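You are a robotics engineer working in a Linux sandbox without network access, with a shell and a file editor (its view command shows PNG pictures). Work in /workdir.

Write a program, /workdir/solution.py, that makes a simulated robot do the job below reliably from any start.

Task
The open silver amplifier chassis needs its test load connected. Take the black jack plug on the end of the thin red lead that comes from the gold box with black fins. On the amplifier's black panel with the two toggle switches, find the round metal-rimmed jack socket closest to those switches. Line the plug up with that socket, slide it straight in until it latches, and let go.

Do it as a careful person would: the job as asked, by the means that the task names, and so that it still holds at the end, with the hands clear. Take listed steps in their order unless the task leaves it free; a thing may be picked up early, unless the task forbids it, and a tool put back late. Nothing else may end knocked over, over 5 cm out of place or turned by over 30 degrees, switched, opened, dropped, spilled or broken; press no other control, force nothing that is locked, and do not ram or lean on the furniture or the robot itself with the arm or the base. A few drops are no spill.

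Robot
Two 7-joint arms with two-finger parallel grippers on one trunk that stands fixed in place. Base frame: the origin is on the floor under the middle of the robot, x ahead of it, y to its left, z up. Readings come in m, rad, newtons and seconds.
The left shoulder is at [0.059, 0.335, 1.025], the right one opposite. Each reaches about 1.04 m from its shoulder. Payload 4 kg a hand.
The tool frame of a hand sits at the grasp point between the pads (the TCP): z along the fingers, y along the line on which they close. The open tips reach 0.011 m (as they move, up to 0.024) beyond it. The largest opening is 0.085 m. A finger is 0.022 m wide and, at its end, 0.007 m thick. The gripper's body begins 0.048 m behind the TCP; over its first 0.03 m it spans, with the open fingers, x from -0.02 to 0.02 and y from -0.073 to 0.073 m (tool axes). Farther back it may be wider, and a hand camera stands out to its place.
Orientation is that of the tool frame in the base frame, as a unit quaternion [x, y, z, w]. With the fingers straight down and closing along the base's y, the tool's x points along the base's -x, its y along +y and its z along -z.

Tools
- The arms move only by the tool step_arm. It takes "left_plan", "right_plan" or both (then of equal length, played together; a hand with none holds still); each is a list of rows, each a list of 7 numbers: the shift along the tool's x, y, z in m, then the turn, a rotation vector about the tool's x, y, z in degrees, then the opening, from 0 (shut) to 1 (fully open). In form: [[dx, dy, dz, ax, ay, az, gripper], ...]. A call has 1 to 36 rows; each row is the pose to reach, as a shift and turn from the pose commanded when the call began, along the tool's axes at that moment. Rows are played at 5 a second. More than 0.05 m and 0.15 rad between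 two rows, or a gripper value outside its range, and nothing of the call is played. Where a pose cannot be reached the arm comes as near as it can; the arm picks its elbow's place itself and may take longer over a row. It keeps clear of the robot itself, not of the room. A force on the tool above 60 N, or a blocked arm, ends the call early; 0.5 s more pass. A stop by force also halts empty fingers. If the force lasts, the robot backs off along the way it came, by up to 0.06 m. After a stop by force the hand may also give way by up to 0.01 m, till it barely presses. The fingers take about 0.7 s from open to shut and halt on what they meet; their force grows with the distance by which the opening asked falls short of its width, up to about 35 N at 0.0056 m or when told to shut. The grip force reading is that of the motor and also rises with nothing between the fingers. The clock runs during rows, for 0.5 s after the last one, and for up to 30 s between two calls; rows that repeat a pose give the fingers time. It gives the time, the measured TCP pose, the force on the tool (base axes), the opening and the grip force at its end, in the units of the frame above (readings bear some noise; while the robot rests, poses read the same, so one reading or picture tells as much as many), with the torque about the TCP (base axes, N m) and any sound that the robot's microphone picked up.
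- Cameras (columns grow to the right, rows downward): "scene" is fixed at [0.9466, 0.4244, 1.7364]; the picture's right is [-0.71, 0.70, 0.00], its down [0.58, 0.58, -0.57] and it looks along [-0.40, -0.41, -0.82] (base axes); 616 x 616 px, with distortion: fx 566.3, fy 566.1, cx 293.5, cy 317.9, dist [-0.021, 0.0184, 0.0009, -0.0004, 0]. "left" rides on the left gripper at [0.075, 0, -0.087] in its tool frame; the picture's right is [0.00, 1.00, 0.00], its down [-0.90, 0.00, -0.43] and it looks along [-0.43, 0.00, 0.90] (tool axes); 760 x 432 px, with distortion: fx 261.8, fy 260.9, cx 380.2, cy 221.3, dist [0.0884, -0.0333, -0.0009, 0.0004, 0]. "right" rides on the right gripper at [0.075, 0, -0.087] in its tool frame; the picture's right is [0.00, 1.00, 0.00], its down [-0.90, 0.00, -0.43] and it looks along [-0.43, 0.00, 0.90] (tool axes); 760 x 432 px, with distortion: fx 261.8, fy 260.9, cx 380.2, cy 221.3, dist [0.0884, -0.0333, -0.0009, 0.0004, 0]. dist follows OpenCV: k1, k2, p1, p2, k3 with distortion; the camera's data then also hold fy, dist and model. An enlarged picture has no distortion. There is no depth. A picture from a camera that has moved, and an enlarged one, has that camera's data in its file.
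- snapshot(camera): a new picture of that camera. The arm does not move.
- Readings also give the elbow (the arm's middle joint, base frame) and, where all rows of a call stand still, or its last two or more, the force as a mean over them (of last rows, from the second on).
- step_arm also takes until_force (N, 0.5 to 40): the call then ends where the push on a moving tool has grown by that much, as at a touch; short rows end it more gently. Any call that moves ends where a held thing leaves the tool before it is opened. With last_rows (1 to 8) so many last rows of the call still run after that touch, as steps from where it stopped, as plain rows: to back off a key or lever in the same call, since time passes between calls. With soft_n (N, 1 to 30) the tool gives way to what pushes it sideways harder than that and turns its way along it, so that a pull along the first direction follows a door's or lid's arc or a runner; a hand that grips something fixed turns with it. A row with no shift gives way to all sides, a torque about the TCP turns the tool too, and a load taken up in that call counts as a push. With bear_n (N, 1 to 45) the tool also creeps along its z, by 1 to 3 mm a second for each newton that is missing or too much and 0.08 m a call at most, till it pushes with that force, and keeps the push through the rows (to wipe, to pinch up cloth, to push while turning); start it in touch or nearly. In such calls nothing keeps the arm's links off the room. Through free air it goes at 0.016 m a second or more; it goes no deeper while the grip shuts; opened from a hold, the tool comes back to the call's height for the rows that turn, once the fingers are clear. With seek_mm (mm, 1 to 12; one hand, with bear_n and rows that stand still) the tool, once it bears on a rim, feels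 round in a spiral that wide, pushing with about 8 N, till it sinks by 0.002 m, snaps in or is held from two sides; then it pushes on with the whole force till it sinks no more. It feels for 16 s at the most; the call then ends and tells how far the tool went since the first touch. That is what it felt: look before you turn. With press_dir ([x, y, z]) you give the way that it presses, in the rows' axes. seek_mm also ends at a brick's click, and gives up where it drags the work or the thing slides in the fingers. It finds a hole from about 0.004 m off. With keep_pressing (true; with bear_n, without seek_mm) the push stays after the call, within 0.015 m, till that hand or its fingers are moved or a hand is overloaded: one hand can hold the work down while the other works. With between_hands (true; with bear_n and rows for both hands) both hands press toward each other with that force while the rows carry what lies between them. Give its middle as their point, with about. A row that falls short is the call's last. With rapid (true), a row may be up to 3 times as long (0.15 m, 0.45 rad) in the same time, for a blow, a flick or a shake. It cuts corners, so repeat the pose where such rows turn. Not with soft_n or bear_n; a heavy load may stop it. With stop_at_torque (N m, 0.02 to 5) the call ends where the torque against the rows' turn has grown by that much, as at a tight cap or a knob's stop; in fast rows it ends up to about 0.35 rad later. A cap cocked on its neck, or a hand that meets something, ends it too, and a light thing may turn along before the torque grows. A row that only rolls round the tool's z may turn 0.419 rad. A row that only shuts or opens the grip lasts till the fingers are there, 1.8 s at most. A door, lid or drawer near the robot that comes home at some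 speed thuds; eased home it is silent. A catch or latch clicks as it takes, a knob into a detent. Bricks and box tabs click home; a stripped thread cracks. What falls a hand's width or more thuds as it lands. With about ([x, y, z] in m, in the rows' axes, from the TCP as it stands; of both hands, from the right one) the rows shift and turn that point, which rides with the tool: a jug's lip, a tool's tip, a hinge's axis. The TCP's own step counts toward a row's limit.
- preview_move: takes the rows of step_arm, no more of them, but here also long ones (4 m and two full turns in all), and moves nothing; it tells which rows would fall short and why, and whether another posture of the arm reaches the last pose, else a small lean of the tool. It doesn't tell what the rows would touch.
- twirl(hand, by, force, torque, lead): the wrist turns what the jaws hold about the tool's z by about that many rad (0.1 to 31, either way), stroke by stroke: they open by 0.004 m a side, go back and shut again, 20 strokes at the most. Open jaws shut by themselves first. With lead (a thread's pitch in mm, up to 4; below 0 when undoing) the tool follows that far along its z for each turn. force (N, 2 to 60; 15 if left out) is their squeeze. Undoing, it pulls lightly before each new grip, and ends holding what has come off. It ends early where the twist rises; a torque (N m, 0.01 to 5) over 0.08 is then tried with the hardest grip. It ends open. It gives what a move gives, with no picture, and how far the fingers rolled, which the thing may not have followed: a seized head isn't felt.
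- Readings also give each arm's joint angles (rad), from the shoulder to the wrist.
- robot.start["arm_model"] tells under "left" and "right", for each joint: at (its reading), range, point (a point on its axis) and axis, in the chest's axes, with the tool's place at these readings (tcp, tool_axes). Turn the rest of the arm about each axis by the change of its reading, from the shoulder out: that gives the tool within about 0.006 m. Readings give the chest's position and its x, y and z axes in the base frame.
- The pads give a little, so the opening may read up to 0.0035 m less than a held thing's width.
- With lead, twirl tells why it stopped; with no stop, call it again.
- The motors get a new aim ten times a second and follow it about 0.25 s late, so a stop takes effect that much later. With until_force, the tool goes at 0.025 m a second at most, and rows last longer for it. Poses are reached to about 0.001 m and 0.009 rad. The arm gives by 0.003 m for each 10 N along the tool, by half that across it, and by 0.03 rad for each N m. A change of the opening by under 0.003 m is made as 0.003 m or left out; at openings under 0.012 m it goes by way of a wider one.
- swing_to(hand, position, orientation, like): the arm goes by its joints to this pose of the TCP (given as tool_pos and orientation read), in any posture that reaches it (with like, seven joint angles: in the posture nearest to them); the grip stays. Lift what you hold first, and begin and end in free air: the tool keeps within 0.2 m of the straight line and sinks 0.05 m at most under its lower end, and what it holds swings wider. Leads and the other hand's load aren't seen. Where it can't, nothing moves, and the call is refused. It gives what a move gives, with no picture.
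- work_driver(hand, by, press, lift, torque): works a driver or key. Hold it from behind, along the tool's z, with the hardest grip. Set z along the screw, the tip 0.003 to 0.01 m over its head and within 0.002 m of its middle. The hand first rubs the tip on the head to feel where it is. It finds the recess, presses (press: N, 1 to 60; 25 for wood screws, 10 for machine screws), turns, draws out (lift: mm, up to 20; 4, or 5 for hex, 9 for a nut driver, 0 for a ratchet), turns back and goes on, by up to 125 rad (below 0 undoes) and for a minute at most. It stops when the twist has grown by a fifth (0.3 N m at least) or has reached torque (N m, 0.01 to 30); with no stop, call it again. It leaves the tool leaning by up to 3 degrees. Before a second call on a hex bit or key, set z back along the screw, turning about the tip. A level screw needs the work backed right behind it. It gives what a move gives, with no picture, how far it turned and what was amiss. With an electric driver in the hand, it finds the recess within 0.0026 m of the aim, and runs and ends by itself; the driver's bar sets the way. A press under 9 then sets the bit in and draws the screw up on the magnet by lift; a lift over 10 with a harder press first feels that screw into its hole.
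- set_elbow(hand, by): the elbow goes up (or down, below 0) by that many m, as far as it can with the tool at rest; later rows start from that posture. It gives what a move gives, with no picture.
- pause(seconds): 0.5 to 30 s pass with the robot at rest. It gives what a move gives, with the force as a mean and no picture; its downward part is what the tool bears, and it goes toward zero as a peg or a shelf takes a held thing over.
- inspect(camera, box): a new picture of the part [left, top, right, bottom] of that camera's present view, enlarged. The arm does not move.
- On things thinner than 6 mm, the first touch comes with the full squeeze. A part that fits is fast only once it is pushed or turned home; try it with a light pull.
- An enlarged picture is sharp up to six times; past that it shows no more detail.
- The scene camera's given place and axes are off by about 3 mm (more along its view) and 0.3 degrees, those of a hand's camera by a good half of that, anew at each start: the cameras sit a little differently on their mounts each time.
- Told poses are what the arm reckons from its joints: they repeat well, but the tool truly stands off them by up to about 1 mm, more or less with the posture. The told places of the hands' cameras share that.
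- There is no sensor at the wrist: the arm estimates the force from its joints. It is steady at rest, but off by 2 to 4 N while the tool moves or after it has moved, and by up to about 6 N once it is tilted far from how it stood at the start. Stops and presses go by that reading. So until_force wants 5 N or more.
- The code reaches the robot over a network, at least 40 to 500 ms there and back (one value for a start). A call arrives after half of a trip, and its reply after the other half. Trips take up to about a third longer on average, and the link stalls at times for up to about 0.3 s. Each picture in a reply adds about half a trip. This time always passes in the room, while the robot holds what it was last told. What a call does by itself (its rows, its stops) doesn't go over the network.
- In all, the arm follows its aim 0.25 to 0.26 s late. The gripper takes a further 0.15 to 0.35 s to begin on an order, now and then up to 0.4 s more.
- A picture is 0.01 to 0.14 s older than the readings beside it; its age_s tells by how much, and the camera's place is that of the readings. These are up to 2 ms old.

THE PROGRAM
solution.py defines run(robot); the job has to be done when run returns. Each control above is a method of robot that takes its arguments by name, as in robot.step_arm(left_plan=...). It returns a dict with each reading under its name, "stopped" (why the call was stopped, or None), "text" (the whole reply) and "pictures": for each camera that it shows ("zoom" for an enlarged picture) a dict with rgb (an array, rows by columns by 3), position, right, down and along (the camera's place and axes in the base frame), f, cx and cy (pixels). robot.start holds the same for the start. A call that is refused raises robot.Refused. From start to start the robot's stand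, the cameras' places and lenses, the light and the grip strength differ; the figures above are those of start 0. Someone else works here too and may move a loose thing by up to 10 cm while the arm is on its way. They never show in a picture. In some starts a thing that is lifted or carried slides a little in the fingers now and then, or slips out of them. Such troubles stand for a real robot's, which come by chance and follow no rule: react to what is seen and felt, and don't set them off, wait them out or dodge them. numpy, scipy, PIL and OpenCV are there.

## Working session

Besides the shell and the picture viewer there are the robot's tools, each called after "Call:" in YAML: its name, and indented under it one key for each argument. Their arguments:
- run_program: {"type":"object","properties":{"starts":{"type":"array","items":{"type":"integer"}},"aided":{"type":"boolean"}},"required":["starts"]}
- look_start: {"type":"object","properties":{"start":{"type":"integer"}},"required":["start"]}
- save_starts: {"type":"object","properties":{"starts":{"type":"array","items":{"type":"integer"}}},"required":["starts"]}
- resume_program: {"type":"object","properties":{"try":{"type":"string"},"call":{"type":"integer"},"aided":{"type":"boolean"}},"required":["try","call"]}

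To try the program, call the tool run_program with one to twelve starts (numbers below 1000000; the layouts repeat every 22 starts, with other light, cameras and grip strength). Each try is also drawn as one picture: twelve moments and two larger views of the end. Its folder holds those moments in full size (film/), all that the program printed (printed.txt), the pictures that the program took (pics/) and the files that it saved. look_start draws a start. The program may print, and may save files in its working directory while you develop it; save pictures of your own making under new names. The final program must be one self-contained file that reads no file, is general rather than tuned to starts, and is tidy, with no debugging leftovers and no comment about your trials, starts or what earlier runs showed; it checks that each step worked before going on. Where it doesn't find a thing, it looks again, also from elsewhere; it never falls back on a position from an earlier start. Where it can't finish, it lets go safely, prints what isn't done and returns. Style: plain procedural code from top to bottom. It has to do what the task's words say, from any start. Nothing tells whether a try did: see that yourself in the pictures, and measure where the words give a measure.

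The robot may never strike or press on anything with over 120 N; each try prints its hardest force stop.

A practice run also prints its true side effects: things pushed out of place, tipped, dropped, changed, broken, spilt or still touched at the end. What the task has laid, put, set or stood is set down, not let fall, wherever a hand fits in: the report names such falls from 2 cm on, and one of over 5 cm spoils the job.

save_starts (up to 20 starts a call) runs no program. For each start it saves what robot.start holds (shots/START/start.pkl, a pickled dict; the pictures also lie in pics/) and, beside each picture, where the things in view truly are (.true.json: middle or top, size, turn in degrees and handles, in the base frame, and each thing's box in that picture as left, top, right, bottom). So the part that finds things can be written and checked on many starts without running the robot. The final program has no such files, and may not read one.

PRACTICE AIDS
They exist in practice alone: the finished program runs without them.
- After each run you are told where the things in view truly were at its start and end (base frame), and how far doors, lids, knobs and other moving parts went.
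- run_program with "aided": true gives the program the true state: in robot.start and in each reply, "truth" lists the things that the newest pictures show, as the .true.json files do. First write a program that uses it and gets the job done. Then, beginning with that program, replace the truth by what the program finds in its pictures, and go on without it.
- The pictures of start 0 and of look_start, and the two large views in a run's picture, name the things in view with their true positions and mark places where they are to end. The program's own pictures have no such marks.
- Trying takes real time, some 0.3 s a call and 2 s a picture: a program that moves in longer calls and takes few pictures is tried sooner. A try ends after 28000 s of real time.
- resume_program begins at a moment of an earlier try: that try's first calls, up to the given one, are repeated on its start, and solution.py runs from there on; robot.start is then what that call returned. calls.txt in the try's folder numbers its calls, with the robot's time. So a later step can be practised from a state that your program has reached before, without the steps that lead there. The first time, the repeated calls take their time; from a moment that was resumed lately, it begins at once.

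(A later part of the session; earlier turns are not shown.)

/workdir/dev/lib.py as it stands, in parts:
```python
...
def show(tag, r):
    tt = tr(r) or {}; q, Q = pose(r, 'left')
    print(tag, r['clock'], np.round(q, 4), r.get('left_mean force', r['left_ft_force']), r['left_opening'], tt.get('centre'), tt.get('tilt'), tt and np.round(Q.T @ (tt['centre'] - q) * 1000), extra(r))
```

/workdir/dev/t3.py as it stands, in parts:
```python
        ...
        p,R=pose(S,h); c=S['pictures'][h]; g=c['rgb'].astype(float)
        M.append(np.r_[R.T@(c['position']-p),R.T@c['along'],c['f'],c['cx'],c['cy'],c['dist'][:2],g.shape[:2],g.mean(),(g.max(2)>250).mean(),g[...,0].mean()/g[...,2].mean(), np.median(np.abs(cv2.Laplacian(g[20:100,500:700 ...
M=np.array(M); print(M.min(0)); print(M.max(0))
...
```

View /workdir/pics/m.png

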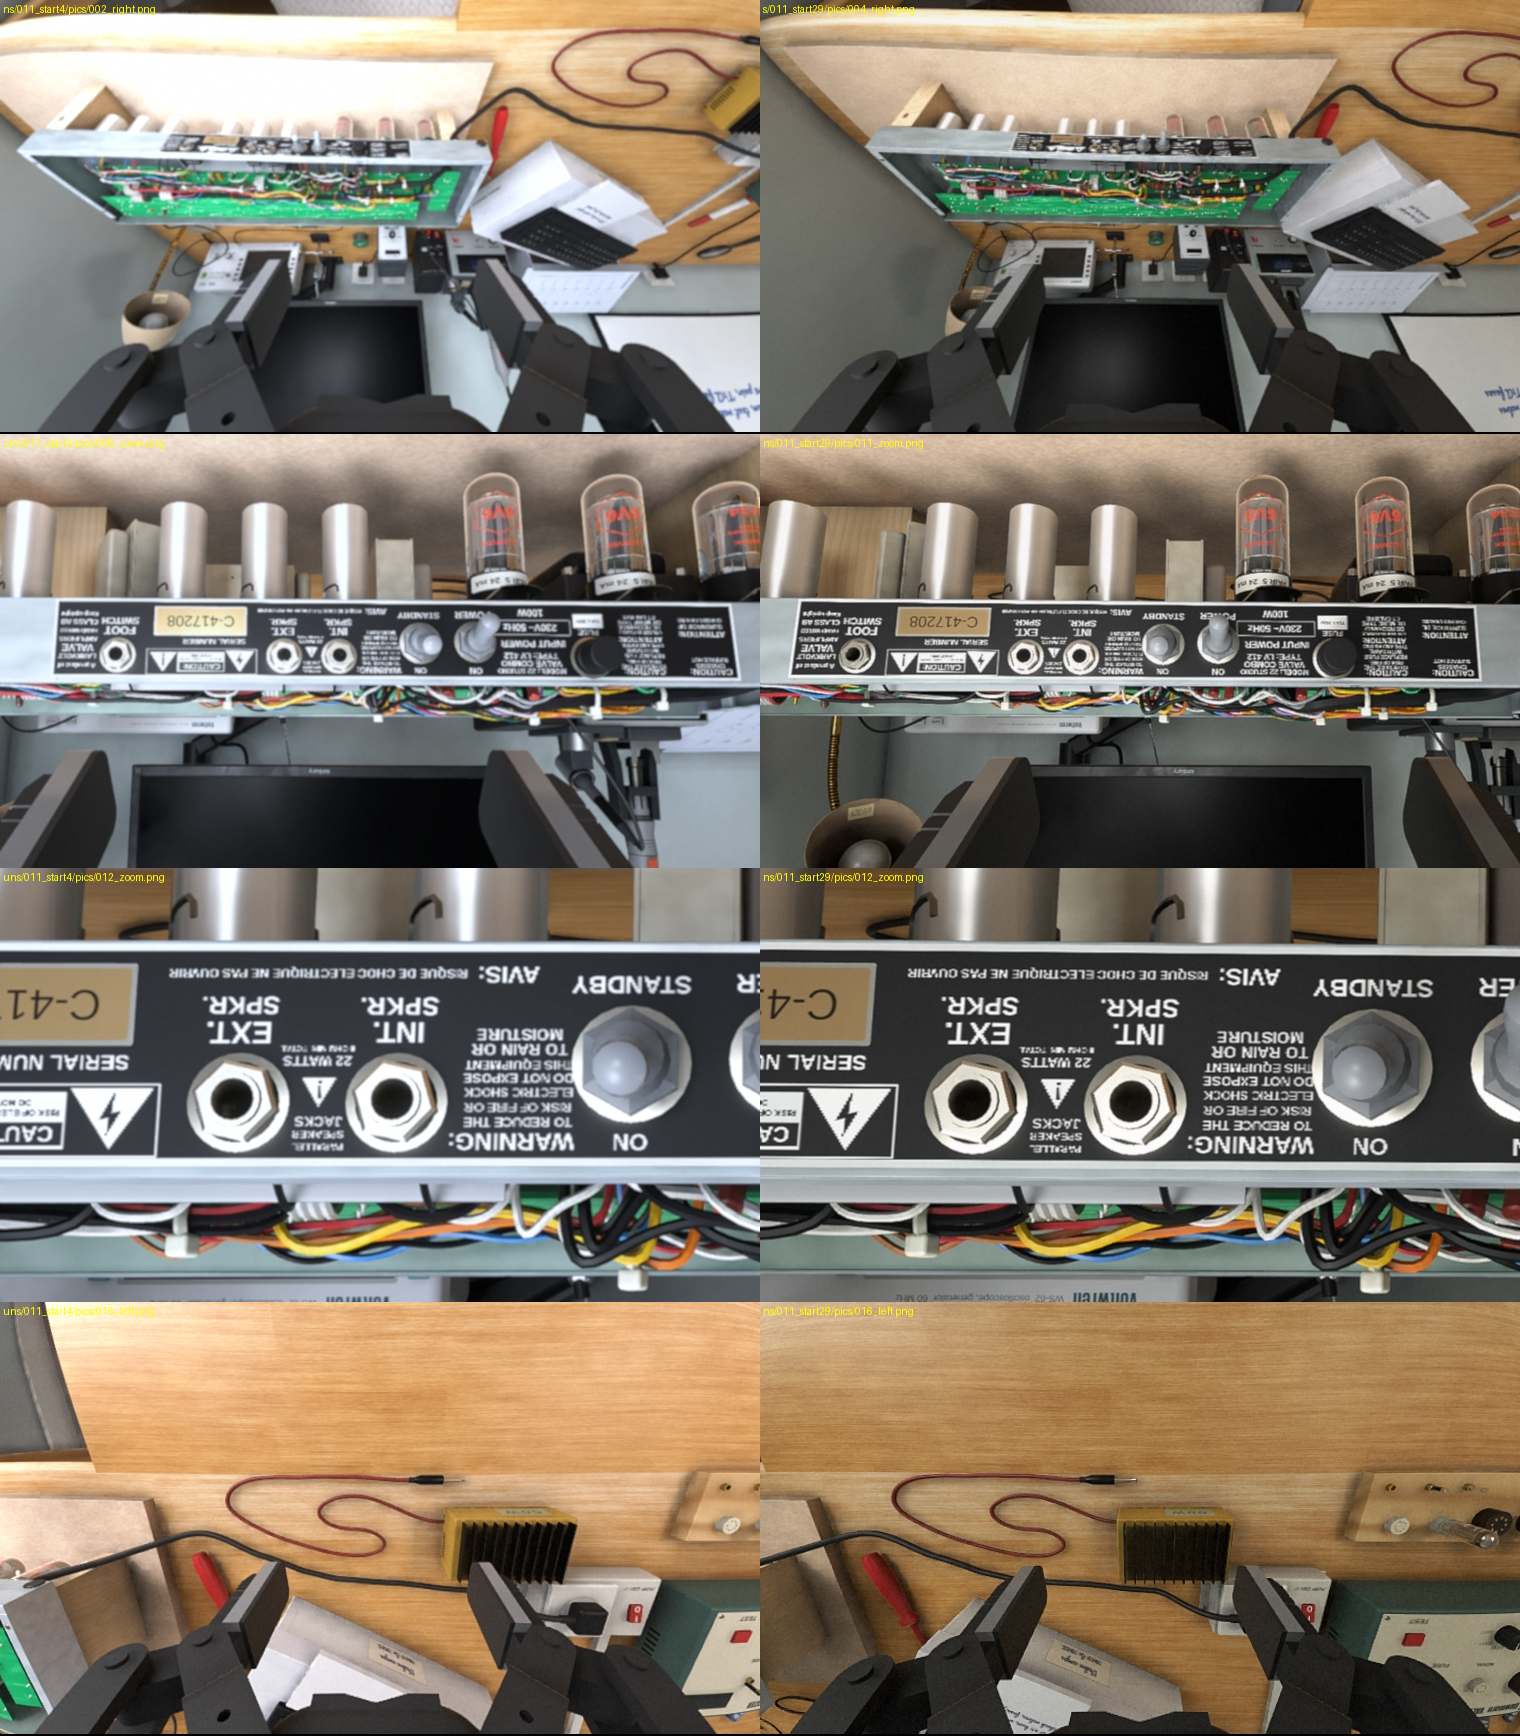

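```bash
cd /workdir; cat > dev/vis.py <<'E'
import cv2
import numpy as np
from scipy import ndimage
from scipy.spatial.transform import Rotation

UP = np.array([0.0, 0.0, 1.0])

# The jack plug, measured from the barrel's front face toward the tip: (place, radius) in m.
BARREL = [(-0.047, 0.0036), (-0.040, 0.0036), (-0.0395, 0.004), (-0.031, 0.0065), (-0.001, 0.0065)]
SHAFT = [(0.002, 0.00317), (0.022, 0.00317), (0.0239, 0.0022), (0.028, 0.00295), (0.031, 0.0007)]
SHAFT_LENGTH = 0.031
BARREL_RADIUS = 0.0065
WASHER_RADIUS = 0.008       # the socket's metal rim
SOCKET_HEIGHT = 0.004       # how far its mouth stands out from the panel


# ---------------------------------------------------------------- geometry

def unit(v):
    v = np.asarray(v, float)
    return v / np.linalg.norm(v, axis=-1, keepdims=True)


def frame(z, x_hint):
    """Axes (as columns) with the given z, and x as near to x_hint as can be."""
    z = unit(z)
    x = unit(x_hint - z * np.dot(x_hint, z))
    return np.column_stack([x, np.cross(z, x), z])


def grid(*axes):
    return np.stack(np.meshgrid(*axes, indexing="ij"), -1).reshape(-1, len(axes))


def search(score, start, reach, step, rounds=4):
    """The best parameters within reach of start, and their score: a full grid, then ever finer ones."""
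    step = np.array(step, float)
    tries = start + grid(*[np.arange(-round(r / s), round(r / s) + 1) * s for r, s in zip(reach, step)])
    for _ in range(rounds + 1):
        values = np.concatenate([score(tries[k:k + 2000]) for k in range(0, len(tries), 2000)])
        best = tries[np.argmax(values)]
        step = step / 2
        tries = best + step * grid(*[np.arange(-2, 3) if len(step) < 4 else np.arange(-1, 2)] * len(step))
    return best, values.max()


# ---------------------------------------------------------------- pictures

def view(picture):
    """A picture as an ideal pinhole view."""
    lens = np.array([[picture["f"], 0, picture["cx"]], [0, picture.get("fy", picture["f"]), picture["cy"]], [0, 0, 1]])
    rgb = picture["rgb"]
    if "dist" in picture:
        rgb = cv2.undistort(rgb, lens, np.array(picture["dist"], float))
    return {"rgb": rgb, "grey": cv2.cvtColor(rgb, cv2.COLOR_RGB2GRAY), "eye": np.array(picture["position"], float),
            "matrix": lens @ np.array([picture["right"], picture["down"], picture["along"]])}


def project(v, points):
    q = (points - v["eye"]) @ v["matrix"].T
    return q[..., :2] / np.maximum(q[..., 2:], 1e-6)


def rays(v, pixels):
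    return unit(np.column_stack([pixels, np.ones(len(pixels))]) @ np.linalg.inv(v["matrix"]).T)


def sample(v, image, points):
    """The values of one of the view's images at points of the room; nan outside the picture."""
    pixels = project(v, points).astype(np.float32).reshape(-1, points.shape[-2], 2)
    values = cv2.remap(image.astype(np.float32), pixels, None, cv2.INTER_LINEAR, borderValue=[np.nan] * 4)
    return values.reshape(points.shape[:-1] + image.shape[2:])


def triangulate(a, pixels_a, b, pixels_b):
    """Where the rays of two views pass each other, and by what angle they miss."""
    p, q, base = rays(a, pixels_a), rays(b, pixels_b), b["eye"] - a["eye"]
    cos = (p * q).sum(1)
    s = (p @ base - cos * (q @ base)) / np.maximum(1 - cos ** 2, 1e-9)
    on_a, on_b = a["eye"] + s[:, None] * p, b["eye"] + (s * cos - q @ base)[:, None] * q
    return (on_a + on_b) / 2, np.linalg.norm(on_a - on_b, axis=1) / np.maximum(s, 1e-6)


def point_cloud(a, b):
    """The places of the features that two views share."""
    sift = cv2.SIFT_create(contrastThreshold=0.01)
    (keys_a, marks_a), (keys_b, marks_b) = [sift.detectAndCompute(v["grey"], None) for v in (a, b)]
    if min(len(keys_a), len(keys_b)) < 20:
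        return np.zeros((0, 3))
    pairs = [m for m, n in cv2.BFMatcher().knnMatch(marks_a, marks_b, k=2) if m.distance < 0.8 * n.distance]
    points, miss = triangulate(a, np.reshape([keys_a[m.queryIdx].pt for m in pairs], (-1, 2)),
                               b, np.reshape([keys_b[m.trainIdx].pt for m in pairs], (-1, 2)))
    return points[miss < 0.005]


def peaks(score, size, least):
    """Rows and columns of a score image's local maxima, the best first."""
    found = np.argwhere((score == ndimage.maximum_filter(score, size)) & (score > least))
    return found[np.argsort(-score[tuple(found.T)])]


# ---------------------------------------------------------------- seeing the amplifier

def see_circuit_board(a, b):
    """The middle of the open chassis' green board, from two views."""
    middles = []
    for v in (a, b):
        red, green, blue = np.moveaxis(cv2.blur(v["rgb"], (3, 3)).astype(float), 2, 0)
        mask = (green > 1.3 * red + 10) & (green > 1.12 * blue + 5)
        labels, count = ndimage.label(ndimage.binary_closing(mask, np.ones((11, 11))))
        areas = ndimage.sum(mask, labels, range(count + 1))
        if areas.max() < 1200:
            return None
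        middles.append(np.argwhere(labels == areas.argmax()).mean(0)[None, ::-1])
    point, miss = triangulate(a, middles[0], b, middles[1])
    return point[0] if miss[0] < 0.05 and 0.2 < np.linalg.norm(point[0] - a["eye"]) < 0.9 else None


def see_panel(a, b, near):
    """The upright printed face near a place: its middle, its axes (along, up, inward) and its half length."""
    points = point_cloud(a, b)
    points = points[(np.abs(points - near) < [0.2, 0.35, 0.08]).all(1)]
    if len(points) < 40:
        return None
    flat, best = points[:, :2], np.zeros(len(points), bool)
    for i, j in np.random.default_rng(0).integers(len(points), size=(400, 2)):
        line = flat[j] - flat[i]
        on_line = np.abs((flat - flat[i]) @ [-line[1], line[0]]) < 0.001 * np.linalg.norm(line)
        if on_line.sum() > best.sum():
            best = on_line
    if best.sum() < 40:
        return None
    for _ in range(3):
        middle = points[best].mean(0)
        normal = np.linalg.svd(flat[best] - middle[:2], full_matrices=False)[2][1]
        best = np.abs((flat - middle[:2]) @ normal) < 0.001
    inward = np.append(normal, 0) * np.sign(normal @ (middle - a["eye"])[:2])
    axes = np.column_stack([np.cross(UP, inward), UP, inward])
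    return middle, axes, np.abs((points[best] - middle) @ axes[:, 0]).max()


def face_points(middle, axes, half_length, half_height, pitch):
    """A raster of points on the panel."""
    along, up = np.meshgrid(np.arange(-half_length, half_length, pitch), np.arange(-half_height, half_height, pitch))
    return middle + along[..., None] * axes[:, 0] + up[..., None] * axes[:, 1]


def sector_means(image, inner, outer):
    """For each pixel the means over the eight sectors of a ring round it (radii in pixels)."""
    rows, columns = np.mgrid[-int(outer):int(outer) + 1, -int(outer):int(outer) + 1]
    radius, sector = np.hypot(rows, columns), np.floor(np.arctan2(rows, columns) * 4 / np.pi + 0.5) % 8
    kernels = [(radius >= inner) & (radius <= outer) & (sector == k) for k in range(8)]
    return np.array([cv2.filter2D(image, -1, k / k.sum()) for k in kernels])


def see_sockets_and_switches(v, middle, axes, half_length):
    """Sockets are bright rings round a dark hole; toggle switches are wider, solid grey discs on black."""
    points = face_points(middle, axes, half_length + 0.02, 0.035, 0.0005)
    face = np.nan_to_num(sample(v, v["grey"], points))
    black, white = np.percentile(face[40:-40][face[40:-40] > 0], [15, 97])
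    face = (face - black) / (white - black)
    hole = sector_means(face, 1, 4).mean(0)
    socket = np.sort(sector_means(face, 9, 13), 0)[1] - 2 * hole
    rim = np.median(sector_means(face, 15, 18) - sector_means(face, 21, 23), 0)
    switch = np.minimum(rim, np.minimum(hole, sector_means(face, 4, 14).min(0)) * 2)
    if DEBUG: print(np.round(socket[tuple(peaks(socket, 31, 0.0)[:6].T)], 2), np.round(switch[tuple(peaks(switch, 31, 0.0)[:5].T)], 2))
    return points[tuple(peaks(socket, 31, 0.35).T)], points[tuple(peaks(switch, 31, 0.15).T)]


def see_rim(v, near, axes):
    """The exact middle of a socket's washer on the panel, and how distinct its edge is."""
    turns = np.linspace(0, 2 * np.pi, 72, endpoint=False)
    spokes = np.column_stack([np.cos(turns), np.sin(turns)]) @ axes[:, :2].T

    def edge(tries):
        middles = (near + tries[:, :2] @ axes[:, :2].T)[:, None]
        inside, outside = [sample(v, v["grey"], middles + (tries[:, 2, None, None] + d) * spokes) for d in (-0.0002, 0.0002)]
        return np.nan_to_num(np.tanh((inside - outside) / 100)).mean(1)

    best, score = search(edge, [0, 0, WASHER_RADIUS], [0.004, 0.004, 0.0004], [0.0002] * 3)
    if DEBUG: print('rim', np.round(best * 1000, 2), round(score, 2))
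    return near + axes[:, :2] @ best[:2], score


# ---------------------------------------------------------------- seeing the plug

def outline(profile, spacing):
    """Points along a turned profile, (place, radius), and the outward normals there."""
    points, normals = [], []
    for a, b in zip(np.array(profile[:-1]), np.array(profile[1:])):
        count = int(np.linalg.norm(b - a) / spacing)
        points += [a + (b - a) * (k + 0.5) / count for k in range(count)]
        normals += [unit([a[1] - b[1], b[0] - a[0]])] * count
    return np.array(points), np.array(normals)


def beside(v, shoulders, directions, places):
    """Points at (place, offset) on both sides of plug poses, in the plane that faces the view."""
    across = unit(np.cross(directions, shoulders - v["eye"]))
    places = np.concatenate([places, places * [1, -1]])
    return shoulders[:, None] + places[:, :1] * directions[:, None] + places[:, 1:] * across[:, None]


def lead_images(v):
    """How black and how red each pixel is, 0 to 1."""
    rgb = cv2.GaussianBlur(v["rgb"].astype(np.float32), (0, 0), 0.7)
    red, green, blue = np.moveaxis(rgb, 2, 0)
    black = np.clip(1.6 - 3 * rgb.max(2) / np.percentile(rgb.max(2), 75), 0, 1)
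    redness = (red - green - 1.5 * np.maximum(green - blue, 0)) / (red + 20)
    return black, np.clip(redness * 4, 0, 1)


def plug_likeness(v, black, red, shoulders, directions):
    """A black barrel of the right size that stands free, with a thin red lead at its back."""
    def values(image, along, across):
        return np.nan_to_num(sample(v, image, beside(v, shoulders, directions, grid(along, across))))

    barrel = values(black, np.linspace(-0.03, -0.003, 7), [0.0015, 0.004]).mean(1)
    boot = values(black, [-0.044, -0.04, -0.036], [0.001]).mean(1)
    flanks = values(black, np.linspace(-0.045, 0, 7), [0.0105]).mean(1)
    ahead = values(black, [0.004, 0.009, 0.016], [0.0055]).mean(1)
    lead = values(red, [-0.052, -0.056, -0.06], [0.0007]).mean(1)
    beside_lead = values(red, [-0.052, -0.056, -0.06], [0.008]).mean(1)
    return np.minimum(barrel + 0.5 * boot - flanks - 0.5 * ahead, 3 * (lead - beside_lead)) / 1.5 + 0.2 * barrel


def direction(yaw, pitch):
    return np.stack([np.cos(yaw) * np.cos(pitch), np.sin(yaw) * np.cos(pitch), np.sin(pitch)], -1)


def see_lying_plug(views, height):
    """The plug on a top of about the given height: its barrel's front face, its direction, and a score."""
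    images = [lead_images(v) for v in views]

    def likeness(tries, used):
        directions = direction(tries[:, 3], 0 * tries[:, 3])
        return np.mean([plug_likeness(views[k], *images[k], tries[:, :3] + 0.02 * directions, directions) for k in used], 0)

    v, (black, red) = views[0], images[0]
    scale = np.linalg.norm(v["matrix"][0]) / (v["eye"][2] - height)
    near_red = ndimage.distance_transform_edt(red < 0.4) < 0.035 * scale
    depth = ndimage.distance_transform_edt(black > 0.5)
    spots = np.argwhere(near_red & (depth > 0.002 * scale) & (depth < 0.008 * scale) & (depth == ndimage.maximum_filter(depth, 3)))
    if not len(spots):
        return None, None, 0
    lines = rays(v, spots[::len(spots) // 600 + 1, ::-1])
    middles = v["eye"] + lines * (height + BARREL_RADIUS - v["eye"][2]) / np.minimum(lines[:, 2:], -0.1)
    yaws = np.arange(0, 2 * np.pi, 0.1)
    tries = np.column_stack([np.repeat(middles, len(yaws), 0), np.tile(yaws, len(middles))])
    scores = np.concatenate([likeness(tries[k:k + 2000], [0]) for k in range(0, len(tries), 2000)])
    first = tries[scores.argmax()]
    slide = np.append((first[:3] - v["eye"]) / (first[2] - v["eye"][2]), 0)
    tries = first + np.arange(-0.03, 0.04, 0.002)[:, None] * slide if len(views) > 1 else first[None]
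    scores = likeness(tries, range(len(views)))
    best, score = search(lambda t: likeness(t, range(len(views))), tries[scores.argmax()], [0.004, 0.004, 0, 0.1], [0.001, 0.001, 0.002 * (len(views) > 1) + 1e-9, 0.05], 2)
    if DEBUG: print(len(spots), np.round(first, 4), np.round(scores.max(), 2))
    way = direction(best[3], 0.0)
    return best[:3] + 0.02 * way, way, score


def top_height(a, b):
    """The height of the table top that two views show."""
    heights = point_cloud(a, b)[:, 2]
    heights = heights[(heights > 0.4) & (heights < a["eye"][2] - 0.15)]
    if len(heights) < 10:
        return None
    votes = (np.abs(heights - heights[:, None]) < 0.003).sum(1)
    if DEBUG: print('votes', votes.max(), len(heights))
    return np.median(heights[np.abs(heights - heights[votes.argmax()]) < 0.004])
DEBUG = True
E
cat > dev/ld.py <<'E'
import json,glob,cv2,numpy as np
def load(f):
    f=f[:-4] if f.endswith('.png') else f
    d=json.load(open(f+'.json')); d={k:np.array(v) if isinstance(v,list) else v for k,v in d.items()}; d['rgb']=cv2.imread(f+'.png')[...,::-1].copy(); return d
def pics(run): return sorted(glob.glob(run+'/pics/*.png'))
E
cat > dev/t4.py <<'E'
import sys,time; sys.path.insert(0,'dev')
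from vis import *; from ld import *
np.set_printoptions(precision=4,suppress=True,linewidth=200)
for s in (4,22,29,39):
    V=[view(load(f)) for f in pics(f'runs/011_start{s}')]
    t=time.time()
    g=see_circuit_board(V[3],V[4]); print(s,'green',g)
    m,ax,hl=see_panel(V[6],V[8],g); print(m,np.degrees(np.arctan2(ax[1,2],ax[0,2])),hl)
    for v in (V[6],V[8]):
        so,sw=see_sockets_and_switches(v,m,ax,hl); print(so.ravel(),sw.ravel())
    c=so[np.linalg.norm(so-sw.mean(0),axis=1).argmin()]
    print(see_rim(V[9],c,ax), see_rim(V[8],c,ax), see_rim(V[6],c,ax))
    h=top_height(V[10],V[11]); print(h)
    print(see_lying_plug(V[10:12],h), time.time()-t)
E
python3 dev/t4.py
```

```text
4 green [ 0.8211 -0.3539  0.8888]
[ 0.7046 -0.3378  0.8891] -1.047818283632546 0.17736471535158121
[0.93 0.87 0.84 0.62 0.52 0.49] [0.5  0.5  0.5  0.44 0.4 ]
[ 0.702  -0.4812  0.8971  0.704  -0.3727  0.8966  0.7035 -0.3992  0.8966  0.7057 -0.2822  0.9146  0.7062 -0.2512  0.9186  0.7067 -0.2227  0.8636  0.7055 -0.2882  0.8636  0.7046 -0.3387  0.9036
  0.7032 -0.4187  0.9176  0.7028 -0.4407  0.9161  0.7055 -0.2917  0.8746  0.703  -0.4257  0.9026  0.707  -0.2092  0.9151] [ 0.7047 -0.3327  0.8906  0.7054 -0.2977  0.8541  0.702  -0.4797  0.8986  0.7052 -0.3067  0.8906  0.703  -0.4257  0.8816  0.7077 -0.1692  0.8766  0.7035 -0.3997  0.8981  0.7066 -0.2322  0.8541
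  0.7053 -0.3037  0.9111  0.704  -0.3727  0.8986  0.7041 -0.3677  0.9236  0.7025 -0.4552  0.8791  0.7045 -0.3442  0.8626  0.7073 -0.1902  0.9046  0.7027 -0.4442  0.9056  0.7056 -0.2832  0.9031
  0.7067 -0.2252  0.8831  0.7063 -0.2492  0.8766  0.7054 -0.2937  0.9166  0.7076 -0.1737  0.9026  0.705  -0.3167  0.9141  0.7044 -0.3527  0.9031  0.7058 -0.2762  0.8816  0.701  -0.5351  0.9236
  0.7021 -0.4767  0.8861  0.7076 -0.1787  0.9231  0.7034 -0.4042  0.8621  0.7013 -0.5186  0.8766  0.7038 -0.3862  0.8946  0.7017 -0.4987  0.8831  0.7044 -0.3517  0.8921  0.7068 -0.2212  0.9056
  0.7027 -0.4447  0.8826  0.7041 -0.3692  0.8621  0.705  -0.3177  0.8621  0.7069 -0.2122  0.9236  0.7042 -0.3617  0.9146  0.7017 -0.5002  0.9011  0.7031 -0.4207  0.9051  0.7029 -0.4337  0.9236
  0.7013 -0.5191  0.9056  0.7045 -0.3432  0.9236  0.7037 -0.3887  0.9151  0.7011 -0.5341  0.8561  0.7055 -0.2927  0.8846  0.7049 -0.3262  0.9236  0.7029 -0.4317  0.9141  0.7032 -0.4187  0.9151]
[1.11 1.05 0.98 0.95 0.87 0.82] [0.58 0.57 0.53 0.53 0.52]
[ 0.702  -0.4822  0.8971  0.7035 -0.4007  0.8966  0.704  -0.3737  0.8966  0.701  -0.5351  0.8756  0.7059 -0.2717  0.9151  0.7034 -0.4037  0.9176  0.7036 -0.3937  0.9171  0.7068 -0.2177  0.8641
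  0.7059 -0.2687  0.8641  0.7065 -0.2372  0.9191  0.7056 -0.2852  0.8641  0.7025 -0.4537  0.9031  0.7055 -0.2897  0.9136  0.703  -0.4272  0.9166  0.703  -0.4257  0.9026  0.7071 -0.2047  0.9141
  0.7067 -0.2277  0.9176  0.7014 -0.5146  0.9186  0.7073 -0.1942  0.9156  0.7066 -0.2282  0.8651  0.7075 -0.1817  0.8746  0.706  -0.2632  0.8951  0.7025 -0.4527  0.8906  0.7054 -0.2987  0.9026
  0.7059 -0.2682  0.8751  0.7065 -0.2367  0.8756  0.7046 -0.3387  0.9041  0.701  -0.5351  0.8646] [ 0.7052 -0.3067  0.8906  0.7055 -0.2917  0.8541  0.7067 -0.2262  0.8541  0.704  -0.3727  0.8986  0.7035 -0.3997  0.8986  0.7047 -0.3342  0.8916  0.7078 -0.1672  0.9026  0.7013 -0.5201  0.9046
  0.7078 -0.1642  0.8766  0.7059 -0.2712  0.9036  0.7049 -0.3237  0.8626  0.7052 -0.3047  0.9121  0.702  -0.4797  0.8956  0.703  -0.4257  0.8821  0.7055 -0.2907  0.9121  0.7074 -0.1897  0.9046
  0.7021 -0.4772  0.9066  0.7067 -0.2252  0.8831  0.7027 -0.4437  0.9056  0.7029 -0.4352  0.9056  0.7056 -0.2847  0.9036  0.7062 -0.2512  0.8751  0.7025 -0.4552  0.8796  0.705  -0.3162  0.9236
  0.7044 -0.3532  0.9236  0.7021 -0.4767  0.8866  0.7057 -0.2807  0.8766  0.7068 -0.2212  0.9051  0.7038 -0.3817  0.9076  0.7077 -0.1682  0.9226  0.7017 -0.4987  0.8871  0.7042 -0.3612  0.9151
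  0.7045 -0.3477  0.9096  0.7032 -0.4142  0.9236  0.7031 -0.4207  0.9051  0.7039 -0.3797  0.8626  0.7035 -0.3997  0.8626  0.7042 -0.3607  0.8626  0.7067 -0.2232  0.8956  0.7017 -0.5002  0.9011
  0.7044 -0.3522  0.8921  0.7021 -0.4747  0.8626  0.7016 -0.5042  0.9221  0.7045 -0.3437  0.9236  0.7037 -0.3872  0.8951  0.7072 -0.1982  0.9236  0.7035 -0.3987  0.8726  0.7017 -0.4972  0.9101
  0.7052 -0.3047  0.8741  0.7027 -0.4417  0.8611  0.7072 -0.1957  0.8816  0.7063 -0.2452  0.9086]
rim [-1.89 -0.39  7.62] 0.19
rim [ 0.59 -0.33  8.04] 0.09
rim [ 1.01 -1.04  8.3 ] 0.1
(array([ 0.7046, -0.3406,  0.9037]), np.float32(0.18563417)) (array([ 0.7046, -0.3381,  0.9038]), np.float32(0.087719694)) (array([ 0.7046, -0.3377,  0.9031]), np.float32(0.10498978))
votes 129 305
0.742517094054425
154 [0.6294 0.3148 0.749  1.6   ] 1.1
(array([0.6288, 0.3344, 0.75  ]), array([-0.0167,  0.9999,  0.    ]), np.float32(1.1199081)) 1.424215316772461
22 green [ 0.8231 -0.2614  0.8792]
[ 0.7011 -0.253   0.8856] -1.2831328174111911 0.17716656890547441
[0.96 0.9  0.74 0.53 0.48 0.44] [0.48 0.4  0.4  0.4  0.38]
[ 0.6983 -0.3806  0.8941  0.7001 -0.2997  0.8936  0.7007 -0.2732  0.8936  0.7027 -0.1827  0.9116  0.6995 -0.3257  0.8996  0.7014 -0.2392  0.9001  0.704  -0.1232  0.8601  0.7034 -0.1527  0.9156
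  0.6989 -0.3537  0.9001  0.6992 -0.3392  0.9131  0.7026 -0.1892  0.8606  0.6996 -0.3217  0.9151] [ 0.6983 -0.3796  0.8956  0.7016 -0.2332  0.8871  0.7052 -0.0702  0.8731  0.7023 -0.1982  0.8506  0.7022 -0.2062  0.8866  0.7038 -0.1322  0.8506  0.7001 -0.3002  0.8951  0.7022 -0.2042  0.9081
  0.7007 -0.2732  0.8956  0.6995 -0.3257  0.8786  0.7024 -0.1942  0.9201  0.7008 -0.2682  0.9201  0.7028 -0.1762  0.8996  0.6988 -0.3552  0.8766  0.7047 -0.0912  0.9006  0.7026 -0.1857  0.8996
  0.7    -0.3042  0.8596  0.704  -0.1262  0.8796  0.7019 -0.2177  0.9106  0.7051 -0.0752  0.8991  0.7    -0.3032  0.9051  0.7034 -0.1517  0.8706  0.7011 -0.2532  0.8996  0.6989 -0.3502  0.9026
  0.6973 -0.4256  0.9021  0.705  -0.0787  0.9126  0.7041 -0.1217  0.8916  0.6983 -0.3791  0.8746  0.7041 -0.1222  0.9016  0.7013 -0.2447  0.8591  0.7004 -0.2867  0.8916  0.7027 -0.1812  0.8726
  0.6974 -0.4181  0.8741  0.6978 -0.3996  0.8981  0.6993 -0.3327  0.9181  0.7024 -0.1962  0.8811  0.6978 -0.3991  0.9121  0.6991 -0.3447  0.8796  0.7012 -0.2517  0.8891  0.7006 -0.2772  0.8591
  0.6982 -0.3836  0.9121  0.6979 -0.3981  0.8841  0.7043 -0.1132  0.9201  0.6979 -0.3981  0.8746  0.6972 -0.4271  0.8751  0.6995 -0.3267  0.8991  0.7032 -0.1612  0.9046  0.6989 -0.3522  0.8516
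  0.7003 -0.2887  0.9116  0.7008 -0.2692  0.8506  0.6987 -0.3617  0.9121]
[1.06 1.04 0.91 0.66 0.53 0.51] [0.5  0.48 0.46 0.44 0.44]
[ 0.7007 -0.2737  0.8941  0.7001 -0.3007  0.8946  0.6982 -0.3816  0.8946  0.7    -0.3037  0.9151  0.7002 -0.2937  0.9146  0.7029 -0.1727  0.9121  0.6989 -0.3532  0.9006  0.7041 -0.1187  0.8606
  0.6995 -0.3257  0.9006  0.7027 -0.1847  0.8611  0.703  -0.1702  0.8606  0.7025 -0.1907  0.9106  0.6995 -0.3267  0.9141  0.7012 -0.2497  0.9101  0.7037 -0.1387  0.9161  0.7014 -0.2397  0.9011
  0.7024 -0.1947  0.8621  0.7044 -0.1057  0.9106] [ 0.7001 -0.2997  0.8961  0.7021 -0.2077  0.8881  0.7015 -0.2347  0.8886  0.7052 -0.0687  0.8986  0.6974 -0.4191  0.9011  0.7007 -0.2732  0.8961  0.7025 -0.1922  0.8511  0.704  -0.1267  0.8511
  0.7053 -0.0667  0.8731  0.6983 -0.3796  0.8951  0.7022 -0.2057  0.9091  0.7047 -0.0912  0.9011  0.6995 -0.3257  0.8796  0.7025 -0.1917  0.9091  0.7029 -0.1742  0.9001  0.6991 -0.3427  0.9031
  0.7026 -0.1857  0.9006  0.704  -0.1262  0.8801  0.7011 -0.2532  0.9191  0.7034 -0.1517  0.8721  0.7028 -0.1787  0.8786  0.6984 -0.3762  0.8841  0.6986 -0.3647  0.9121  0.7018 -0.2232  0.8596
  0.7005 -0.2812  0.9056  0.6988 -0.3552  0.8761  0.7041 -0.1222  0.9021  0.7019 -0.2172  0.9201  0.704  -0.1252  0.8916  0.7012 -0.2487  0.9071  0.7005 -0.2802  0.8601  0.7012 -0.2507  0.8896
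  0.6978 -0.4021  0.9196  0.6979 -0.3981  0.8986  0.7019 -0.2192  0.9116  0.7052 -0.0697  0.9186  0.7009 -0.2607  0.8596  0.6991 -0.3417  0.8591  0.6978 -0.3991  0.8876  0.6979 -0.3981  0.8751
  0.6999 -0.3097  0.8601  0.6996 -0.3207  0.9026  0.7    -0.3012  0.8596  0.6972 -0.4261  0.8536  0.7014 -0.2387  0.9031  0.7001 -0.2987  0.8701  0.7031 -0.1657  0.8506  0.699  -0.3497  0.9116
  0.6984 -0.3747  0.8606  0.6997 -0.3152  0.9116]
rim [0.84 0.36 8.59] 0.77
rim [0.63 0.25 8.67] 0.4
rim [ 0.71 -0.43  8.7 ] 0.38
(array([ 0.7007, -0.2728,  0.8944]), np.float32(0.76848304)) (array([ 0.7007, -0.2731,  0.8943]), np.float32(0.4015993)) (array([ 0.7007, -0.273 ,  0.8937]), np.float32(0.3842183))
votes 44 164
0.7406539499879874
296 [0.6308 0.417  0.7472 1.6   ] 1.14
(array([0.6296, 0.4342, 0.7532]), array([-0.0042,  1.    ,  0.    ]), np.float32(1.1534181)) 1.4941997528076172
29 green [ 0.8146 -0.3677  0.8921]
[ 0.7028 -0.3522  0.8905] -1.5966933311836613 0.17266854426192668
[0.87 0.82 0.8  0.52 0.49 0.43] [0.48 0.47 0.43 0.39 0.37]
[ 0.6992 -0.4838  0.897   0.7014 -0.4024  0.8975  0.7022 -0.3759  0.898   0.7082 -0.16    0.897   0.7047 -0.2849  0.916   0.7056 -0.2539  0.9195  0.7008 -0.4249  0.9185  0.7031 -0.3419  0.9045
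  0.7007 -0.4284  0.9035  0.6999 -0.4564  0.904   0.7064 -0.2254  0.865 ] [ 0.7033 -0.3359  0.8915  0.6992 -0.4823  0.899   0.7042 -0.3014  0.8555  0.704  -0.3099  0.8915  0.7007 -0.4289  0.8825  0.7022 -0.3759  0.8995  0.7014 -0.4029  0.899   0.7041 -0.3074  0.912
  0.7002 -0.4469  0.9065  0.7079 -0.172   0.9035  0.7061 -0.2354  0.8555  0.6999 -0.4579  0.88    0.7078 -0.1725  0.878   0.703  -0.3464  0.8635  0.7005 -0.4354  0.925   0.7023 -0.3709  0.925
  0.7073 -0.1915  0.904   0.698  -0.5268  0.904   0.705  -0.2744  0.9045  0.7062 -0.2299  0.8845  0.7046 -0.2884  0.904   0.7056 -0.2539  0.876   0.7056 -0.2534  0.884   0.7027 -0.3559  0.904
  0.698  -0.5253  0.9245  0.7013 -0.4064  0.863   0.6979 -0.5283  0.878   0.7044 -0.2959  0.918   0.7049 -0.2794  0.883   0.7018 -0.3889  0.896   0.7017 -0.3914  0.9245  0.7037 -0.3219  0.9125
  0.7037 -0.3204  0.8635  0.6992 -0.4813  0.879   0.7002 -0.4474  0.8835  0.7063 -0.2259  0.904   0.6987 -0.5013  0.8875  0.7076 -0.1815  0.925   0.7024 -0.3669  0.911   0.7028 -0.3544  0.893
  0.6987 -0.5008  0.878   0.6989 -0.4943  0.906   0.7005 -0.4349  0.9155  0.7008 -0.4239  0.906   0.703  -0.3454  0.925   0.7023 -0.3719  0.863   0.7001 -0.4489  0.925   0.7009 -0.4199  0.863
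  0.7066 -0.2154  0.925   0.7022 -0.3764  0.8735  0.7007 -0.4274  0.8935]
[0.97 0.92 0.9  0.72 0.58 0.56] [0.55 0.49 0.48 0.45 0.43]
[ 0.7014 -0.4034  0.898   0.7022 -0.3764  0.898   0.6991 -0.4843  0.898   0.7013 -0.4064  0.9185  0.705  -0.2749  0.916   0.7016 -0.3969  0.9175  0.6999 -0.4564  0.904   0.7044 -0.2974  0.8665
  0.7051 -0.2709  0.865   0.7007 -0.4284  0.9035  0.7065 -0.2199  0.865   0.7007 -0.4299  0.917   0.7059 -0.2404  0.92    0.7045 -0.2929  0.9145  0.6983 -0.5163  0.919   0.7062 -0.2309  0.866 ] [ 0.704  -0.3099  0.892   0.7033 -0.3369  0.8925  0.7014 -0.4024  0.8995  0.7022 -0.3759  0.8995  0.7044 -0.2964  0.8555  0.7062 -0.2294  0.8555  0.7041 -0.3079  0.913   0.6981 -0.5208  0.896
  0.705  -0.2744  0.9045  0.7004 -0.4379  0.9065  0.7035 -0.3264  0.8635  0.6981 -0.5213  0.8785  0.6992 -0.4823  0.898   0.7007 -0.4289  0.8825  0.7073 -0.1915  0.9045  0.7046 -0.2889  0.9045
  0.7078 -0.1725  0.878   0.7063 -0.2284  0.885   0.7045 -0.2934  0.9125  0.7079 -0.172   0.9045  0.7019 -0.3844  0.9085  0.701  -0.4174  0.9245  0.6993 -0.4793  0.907   0.7048 -0.2809  0.883
  0.6987 -0.5013  0.902   0.7064 -0.2244  0.907   0.6987 -0.5018  0.8905  0.7028 -0.3534  0.925   0.7014 -0.4024  0.8635  0.6999 -0.4579  0.879   0.7028 -0.3539  0.91    0.6993 -0.4798  0.887
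  0.7056 -0.2544  0.8755  0.7012 -0.4119  0.8635  0.7034 -0.3324  0.925   0.7018 -0.3894  0.896   0.7026 -0.3609  0.8635  0.698  -0.5258  0.8585  0.7003 -0.4434  0.8615  0.702  -0.3824  0.8635
  0.7028 -0.3539  0.893   0.7038 -0.3164  0.924   0.7015 -0.4014  0.8735  0.6982 -0.5178  0.925   0.6987 -0.5008  0.91    0.6999 -0.4559  0.863   0.7041 -0.3079  0.875   0.6994 -0.4768  0.8635]
rim [ 0.6  -0.02  8.59] 0.78
rim [0.55 0.   8.7 ] 0.52
rim [ 0.78 -0.14  8.67] 0.48
(array([ 0.7022, -0.3758,  0.898 ]), np.float32(0.7770612)) (array([ 0.7022, -0.3758,  0.898 ]), np.float32(0.5211133)) (array([ 0.7022, -0.3756,  0.8979]), np.float32(0.48228455))
votes 51 175
0.7435877569295658
223 [0.6272 0.3166 0.7501 1.6   ] 1.15
(array([0.627 , 0.3361, 0.7526]), array([-0.0167,  0.9999,  0.    ]), np.float32(1.1631948)) 1.4120092391967773
39 green [ 0.8389 -0.3318  0.8649]
[ 0.7018 -0.309   0.8879] -1.5840571192499484 0.18019118989530408
[0.78 0.77 0.77 0.56 0.46 0.45] [0.49 0.42 0.42 0.42 0.39]
[ 0.7006 -0.3507  0.8949  0.6984 -0.4317  0.8954  0.7014 -0.3237  0.8949  0.7038 -0.2343  0.9129  0.7    -0.3732  0.9164  0.7073 -0.1093  0.8744  0.7047 -0.2033  0.9169  0.702  -0.2997  0.9114
  0.6995 -0.3902  0.9144  0.7034 -0.2493  0.9109  0.7055 -0.1733  0.8619] [ 0.7024 -0.2847  0.8889  0.7034 -0.2503  0.8529  0.7032 -0.2573  0.8884  0.707  -0.1198  0.8749  0.6984 -0.4302  0.8964  0.6999 -0.3772  0.8799  0.7015 -0.3187  0.9224  0.7006 -0.3507  0.8969
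  0.7052 -0.1848  0.8529  0.707  -0.1218  0.8919  0.7032 -0.2563  0.9094  0.6994 -0.3952  0.9039  0.704  -0.2278  0.9014  0.7014 -0.3242  0.8969  0.6972 -0.4762  0.9024  0.6972 -0.4737  0.9224
  0.7047 -0.2023  0.8734  0.6991 -0.4057  0.8784  0.7022 -0.2952  0.8604  0.6996 -0.3862  0.9039  0.7019 -0.3042  0.9009  0.7064 -0.1423  0.9024  0.7054 -0.1773  0.8819  0.7005 -0.3552  0.8604
  0.6997 -0.3832  0.9214  0.7035 -0.2458  0.9149  0.701  -0.3372  0.8934  0.7068 -0.1263  0.9174  0.6973 -0.4692  0.8754  0.6984 -0.4302  0.8759  0.7022 -0.2942  0.9224  0.7017 -0.3127  0.9134
  0.6971 -0.4777  0.8759  0.7028 -0.2702  0.9104  0.7039 -0.2328  0.8744  0.7019 -0.3037  0.8904  0.6981 -0.4437  0.9039  0.7015 -0.3202  0.8604  0.6979 -0.4492  0.8854  0.6997 -0.3832  0.9129
  0.7055 -0.1743  0.9024  0.6999 -0.3757  0.8909  0.6983 -0.4337  0.9139  0.7055 -0.1753  0.8929  0.7    -0.3717  0.9034  0.6975 -0.4647  0.9199  0.6992 -0.4027  0.8529  0.6979 -0.4502  0.8759
  0.7013 -0.3252  0.8709  0.7029 -0.2692  0.8609]
[0.88 0.81 0.81 0.68 0.61 0.55] [0.57 0.48 0.47 0.42 0.41]
[ 0.6984 -0.4322  0.8949  0.7006 -0.3517  0.8949  0.7013 -0.3247  0.8949  0.7005 -0.3542  0.9159  0.7041 -0.2238  0.9129  0.7008 -0.3452  0.9149  0.6999 -0.3777  0.9139  0.7036 -0.2413  0.9114
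  0.7035 -0.2458  0.8634  0.7053 -0.1803  0.8629  0.7056 -0.1693  0.8619  0.6991 -0.4042  0.9009  0.7042 -0.2213  0.8619  0.702  -0.3007  0.9104  0.7051 -0.1893  0.9169  0.7073 -0.1093  0.9224] [ 0.7032 -0.2583  0.8884  0.7024 -0.2857  0.8894  0.7006 -0.3507  0.8964  0.7014 -0.3242  0.8969  0.7054 -0.1788  0.8539  0.7035 -0.2453  0.8529  0.6973 -0.4692  0.9004  0.6994 -0.3947  0.9034
  0.7032 -0.2568  0.9099  0.6984 -0.4307  0.8964  0.6999 -0.3772  0.8794  0.707  -0.1213  0.8744  0.7041 -0.2233  0.9014  0.7037 -0.2378  0.9014  0.6973 -0.4692  0.8769  0.7036 -0.2428  0.9099
  0.7064 -0.1423  0.9024  0.7027 -0.2742  0.8604  0.707  -0.1208  0.9009  0.6985 -0.4272  0.9044  0.7011 -0.3327  0.9059  0.7019 -0.3037  0.9214  0.7054 -0.1773  0.8814  0.7002 -0.3642  0.9219
  0.7026 -0.2802  0.9224  0.6991 -0.4057  0.8774  0.707  -0.1193  0.9224  0.6974 -0.4667  0.9224  0.7055 -0.1758  0.8934  0.7039 -0.2323  0.8744  0.6992 -0.4037  0.8599  0.7047 -0.2028  0.8734
  0.702  -0.2997  0.9079  0.6979 -0.4492  0.8849  0.701  -0.3382  0.8934  0.7006 -0.3507  0.8604  0.6985 -0.4277  0.8844  0.7017 -0.3122  0.8604  0.7049 -0.1978  0.9059  0.6978 -0.4532  0.9204
  0.6995 -0.3922  0.8584  0.6979 -0.4492  0.8994  0.6994 -0.3937  0.8809  0.7012 -0.3307  0.8604  0.6986 -0.4252  0.8604  0.7046 -0.2053  0.8529  0.6972 -0.4742  0.8559  0.7029 -0.2668  0.9219
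  0.6996 -0.3877  0.9224]
rim [0.84 0.31 8.54] 0.84
rim [0.56 0.02 8.57] 0.67
rim [0.71 0.26 8.58] 0.62
(array([ 0.7014, -0.3239,  0.8953]), np.float32(0.8368824)) (array([ 0.7014, -0.3242,  0.895 ]), np.float32(0.6662948)) (array([ 0.7014, -0.324 ,  0.8952]), np.float32(0.61785483))
votes 129 317
0.7377967424494922
220 [0.6276 0.3686 0.7443 1.6   ] 1.0
(array([0.6275, 0.3881, 0.7453]), array([-0.0042,  1.    ,  0.    ]), np.float32(1.009464)) 1.2413175106048584
```

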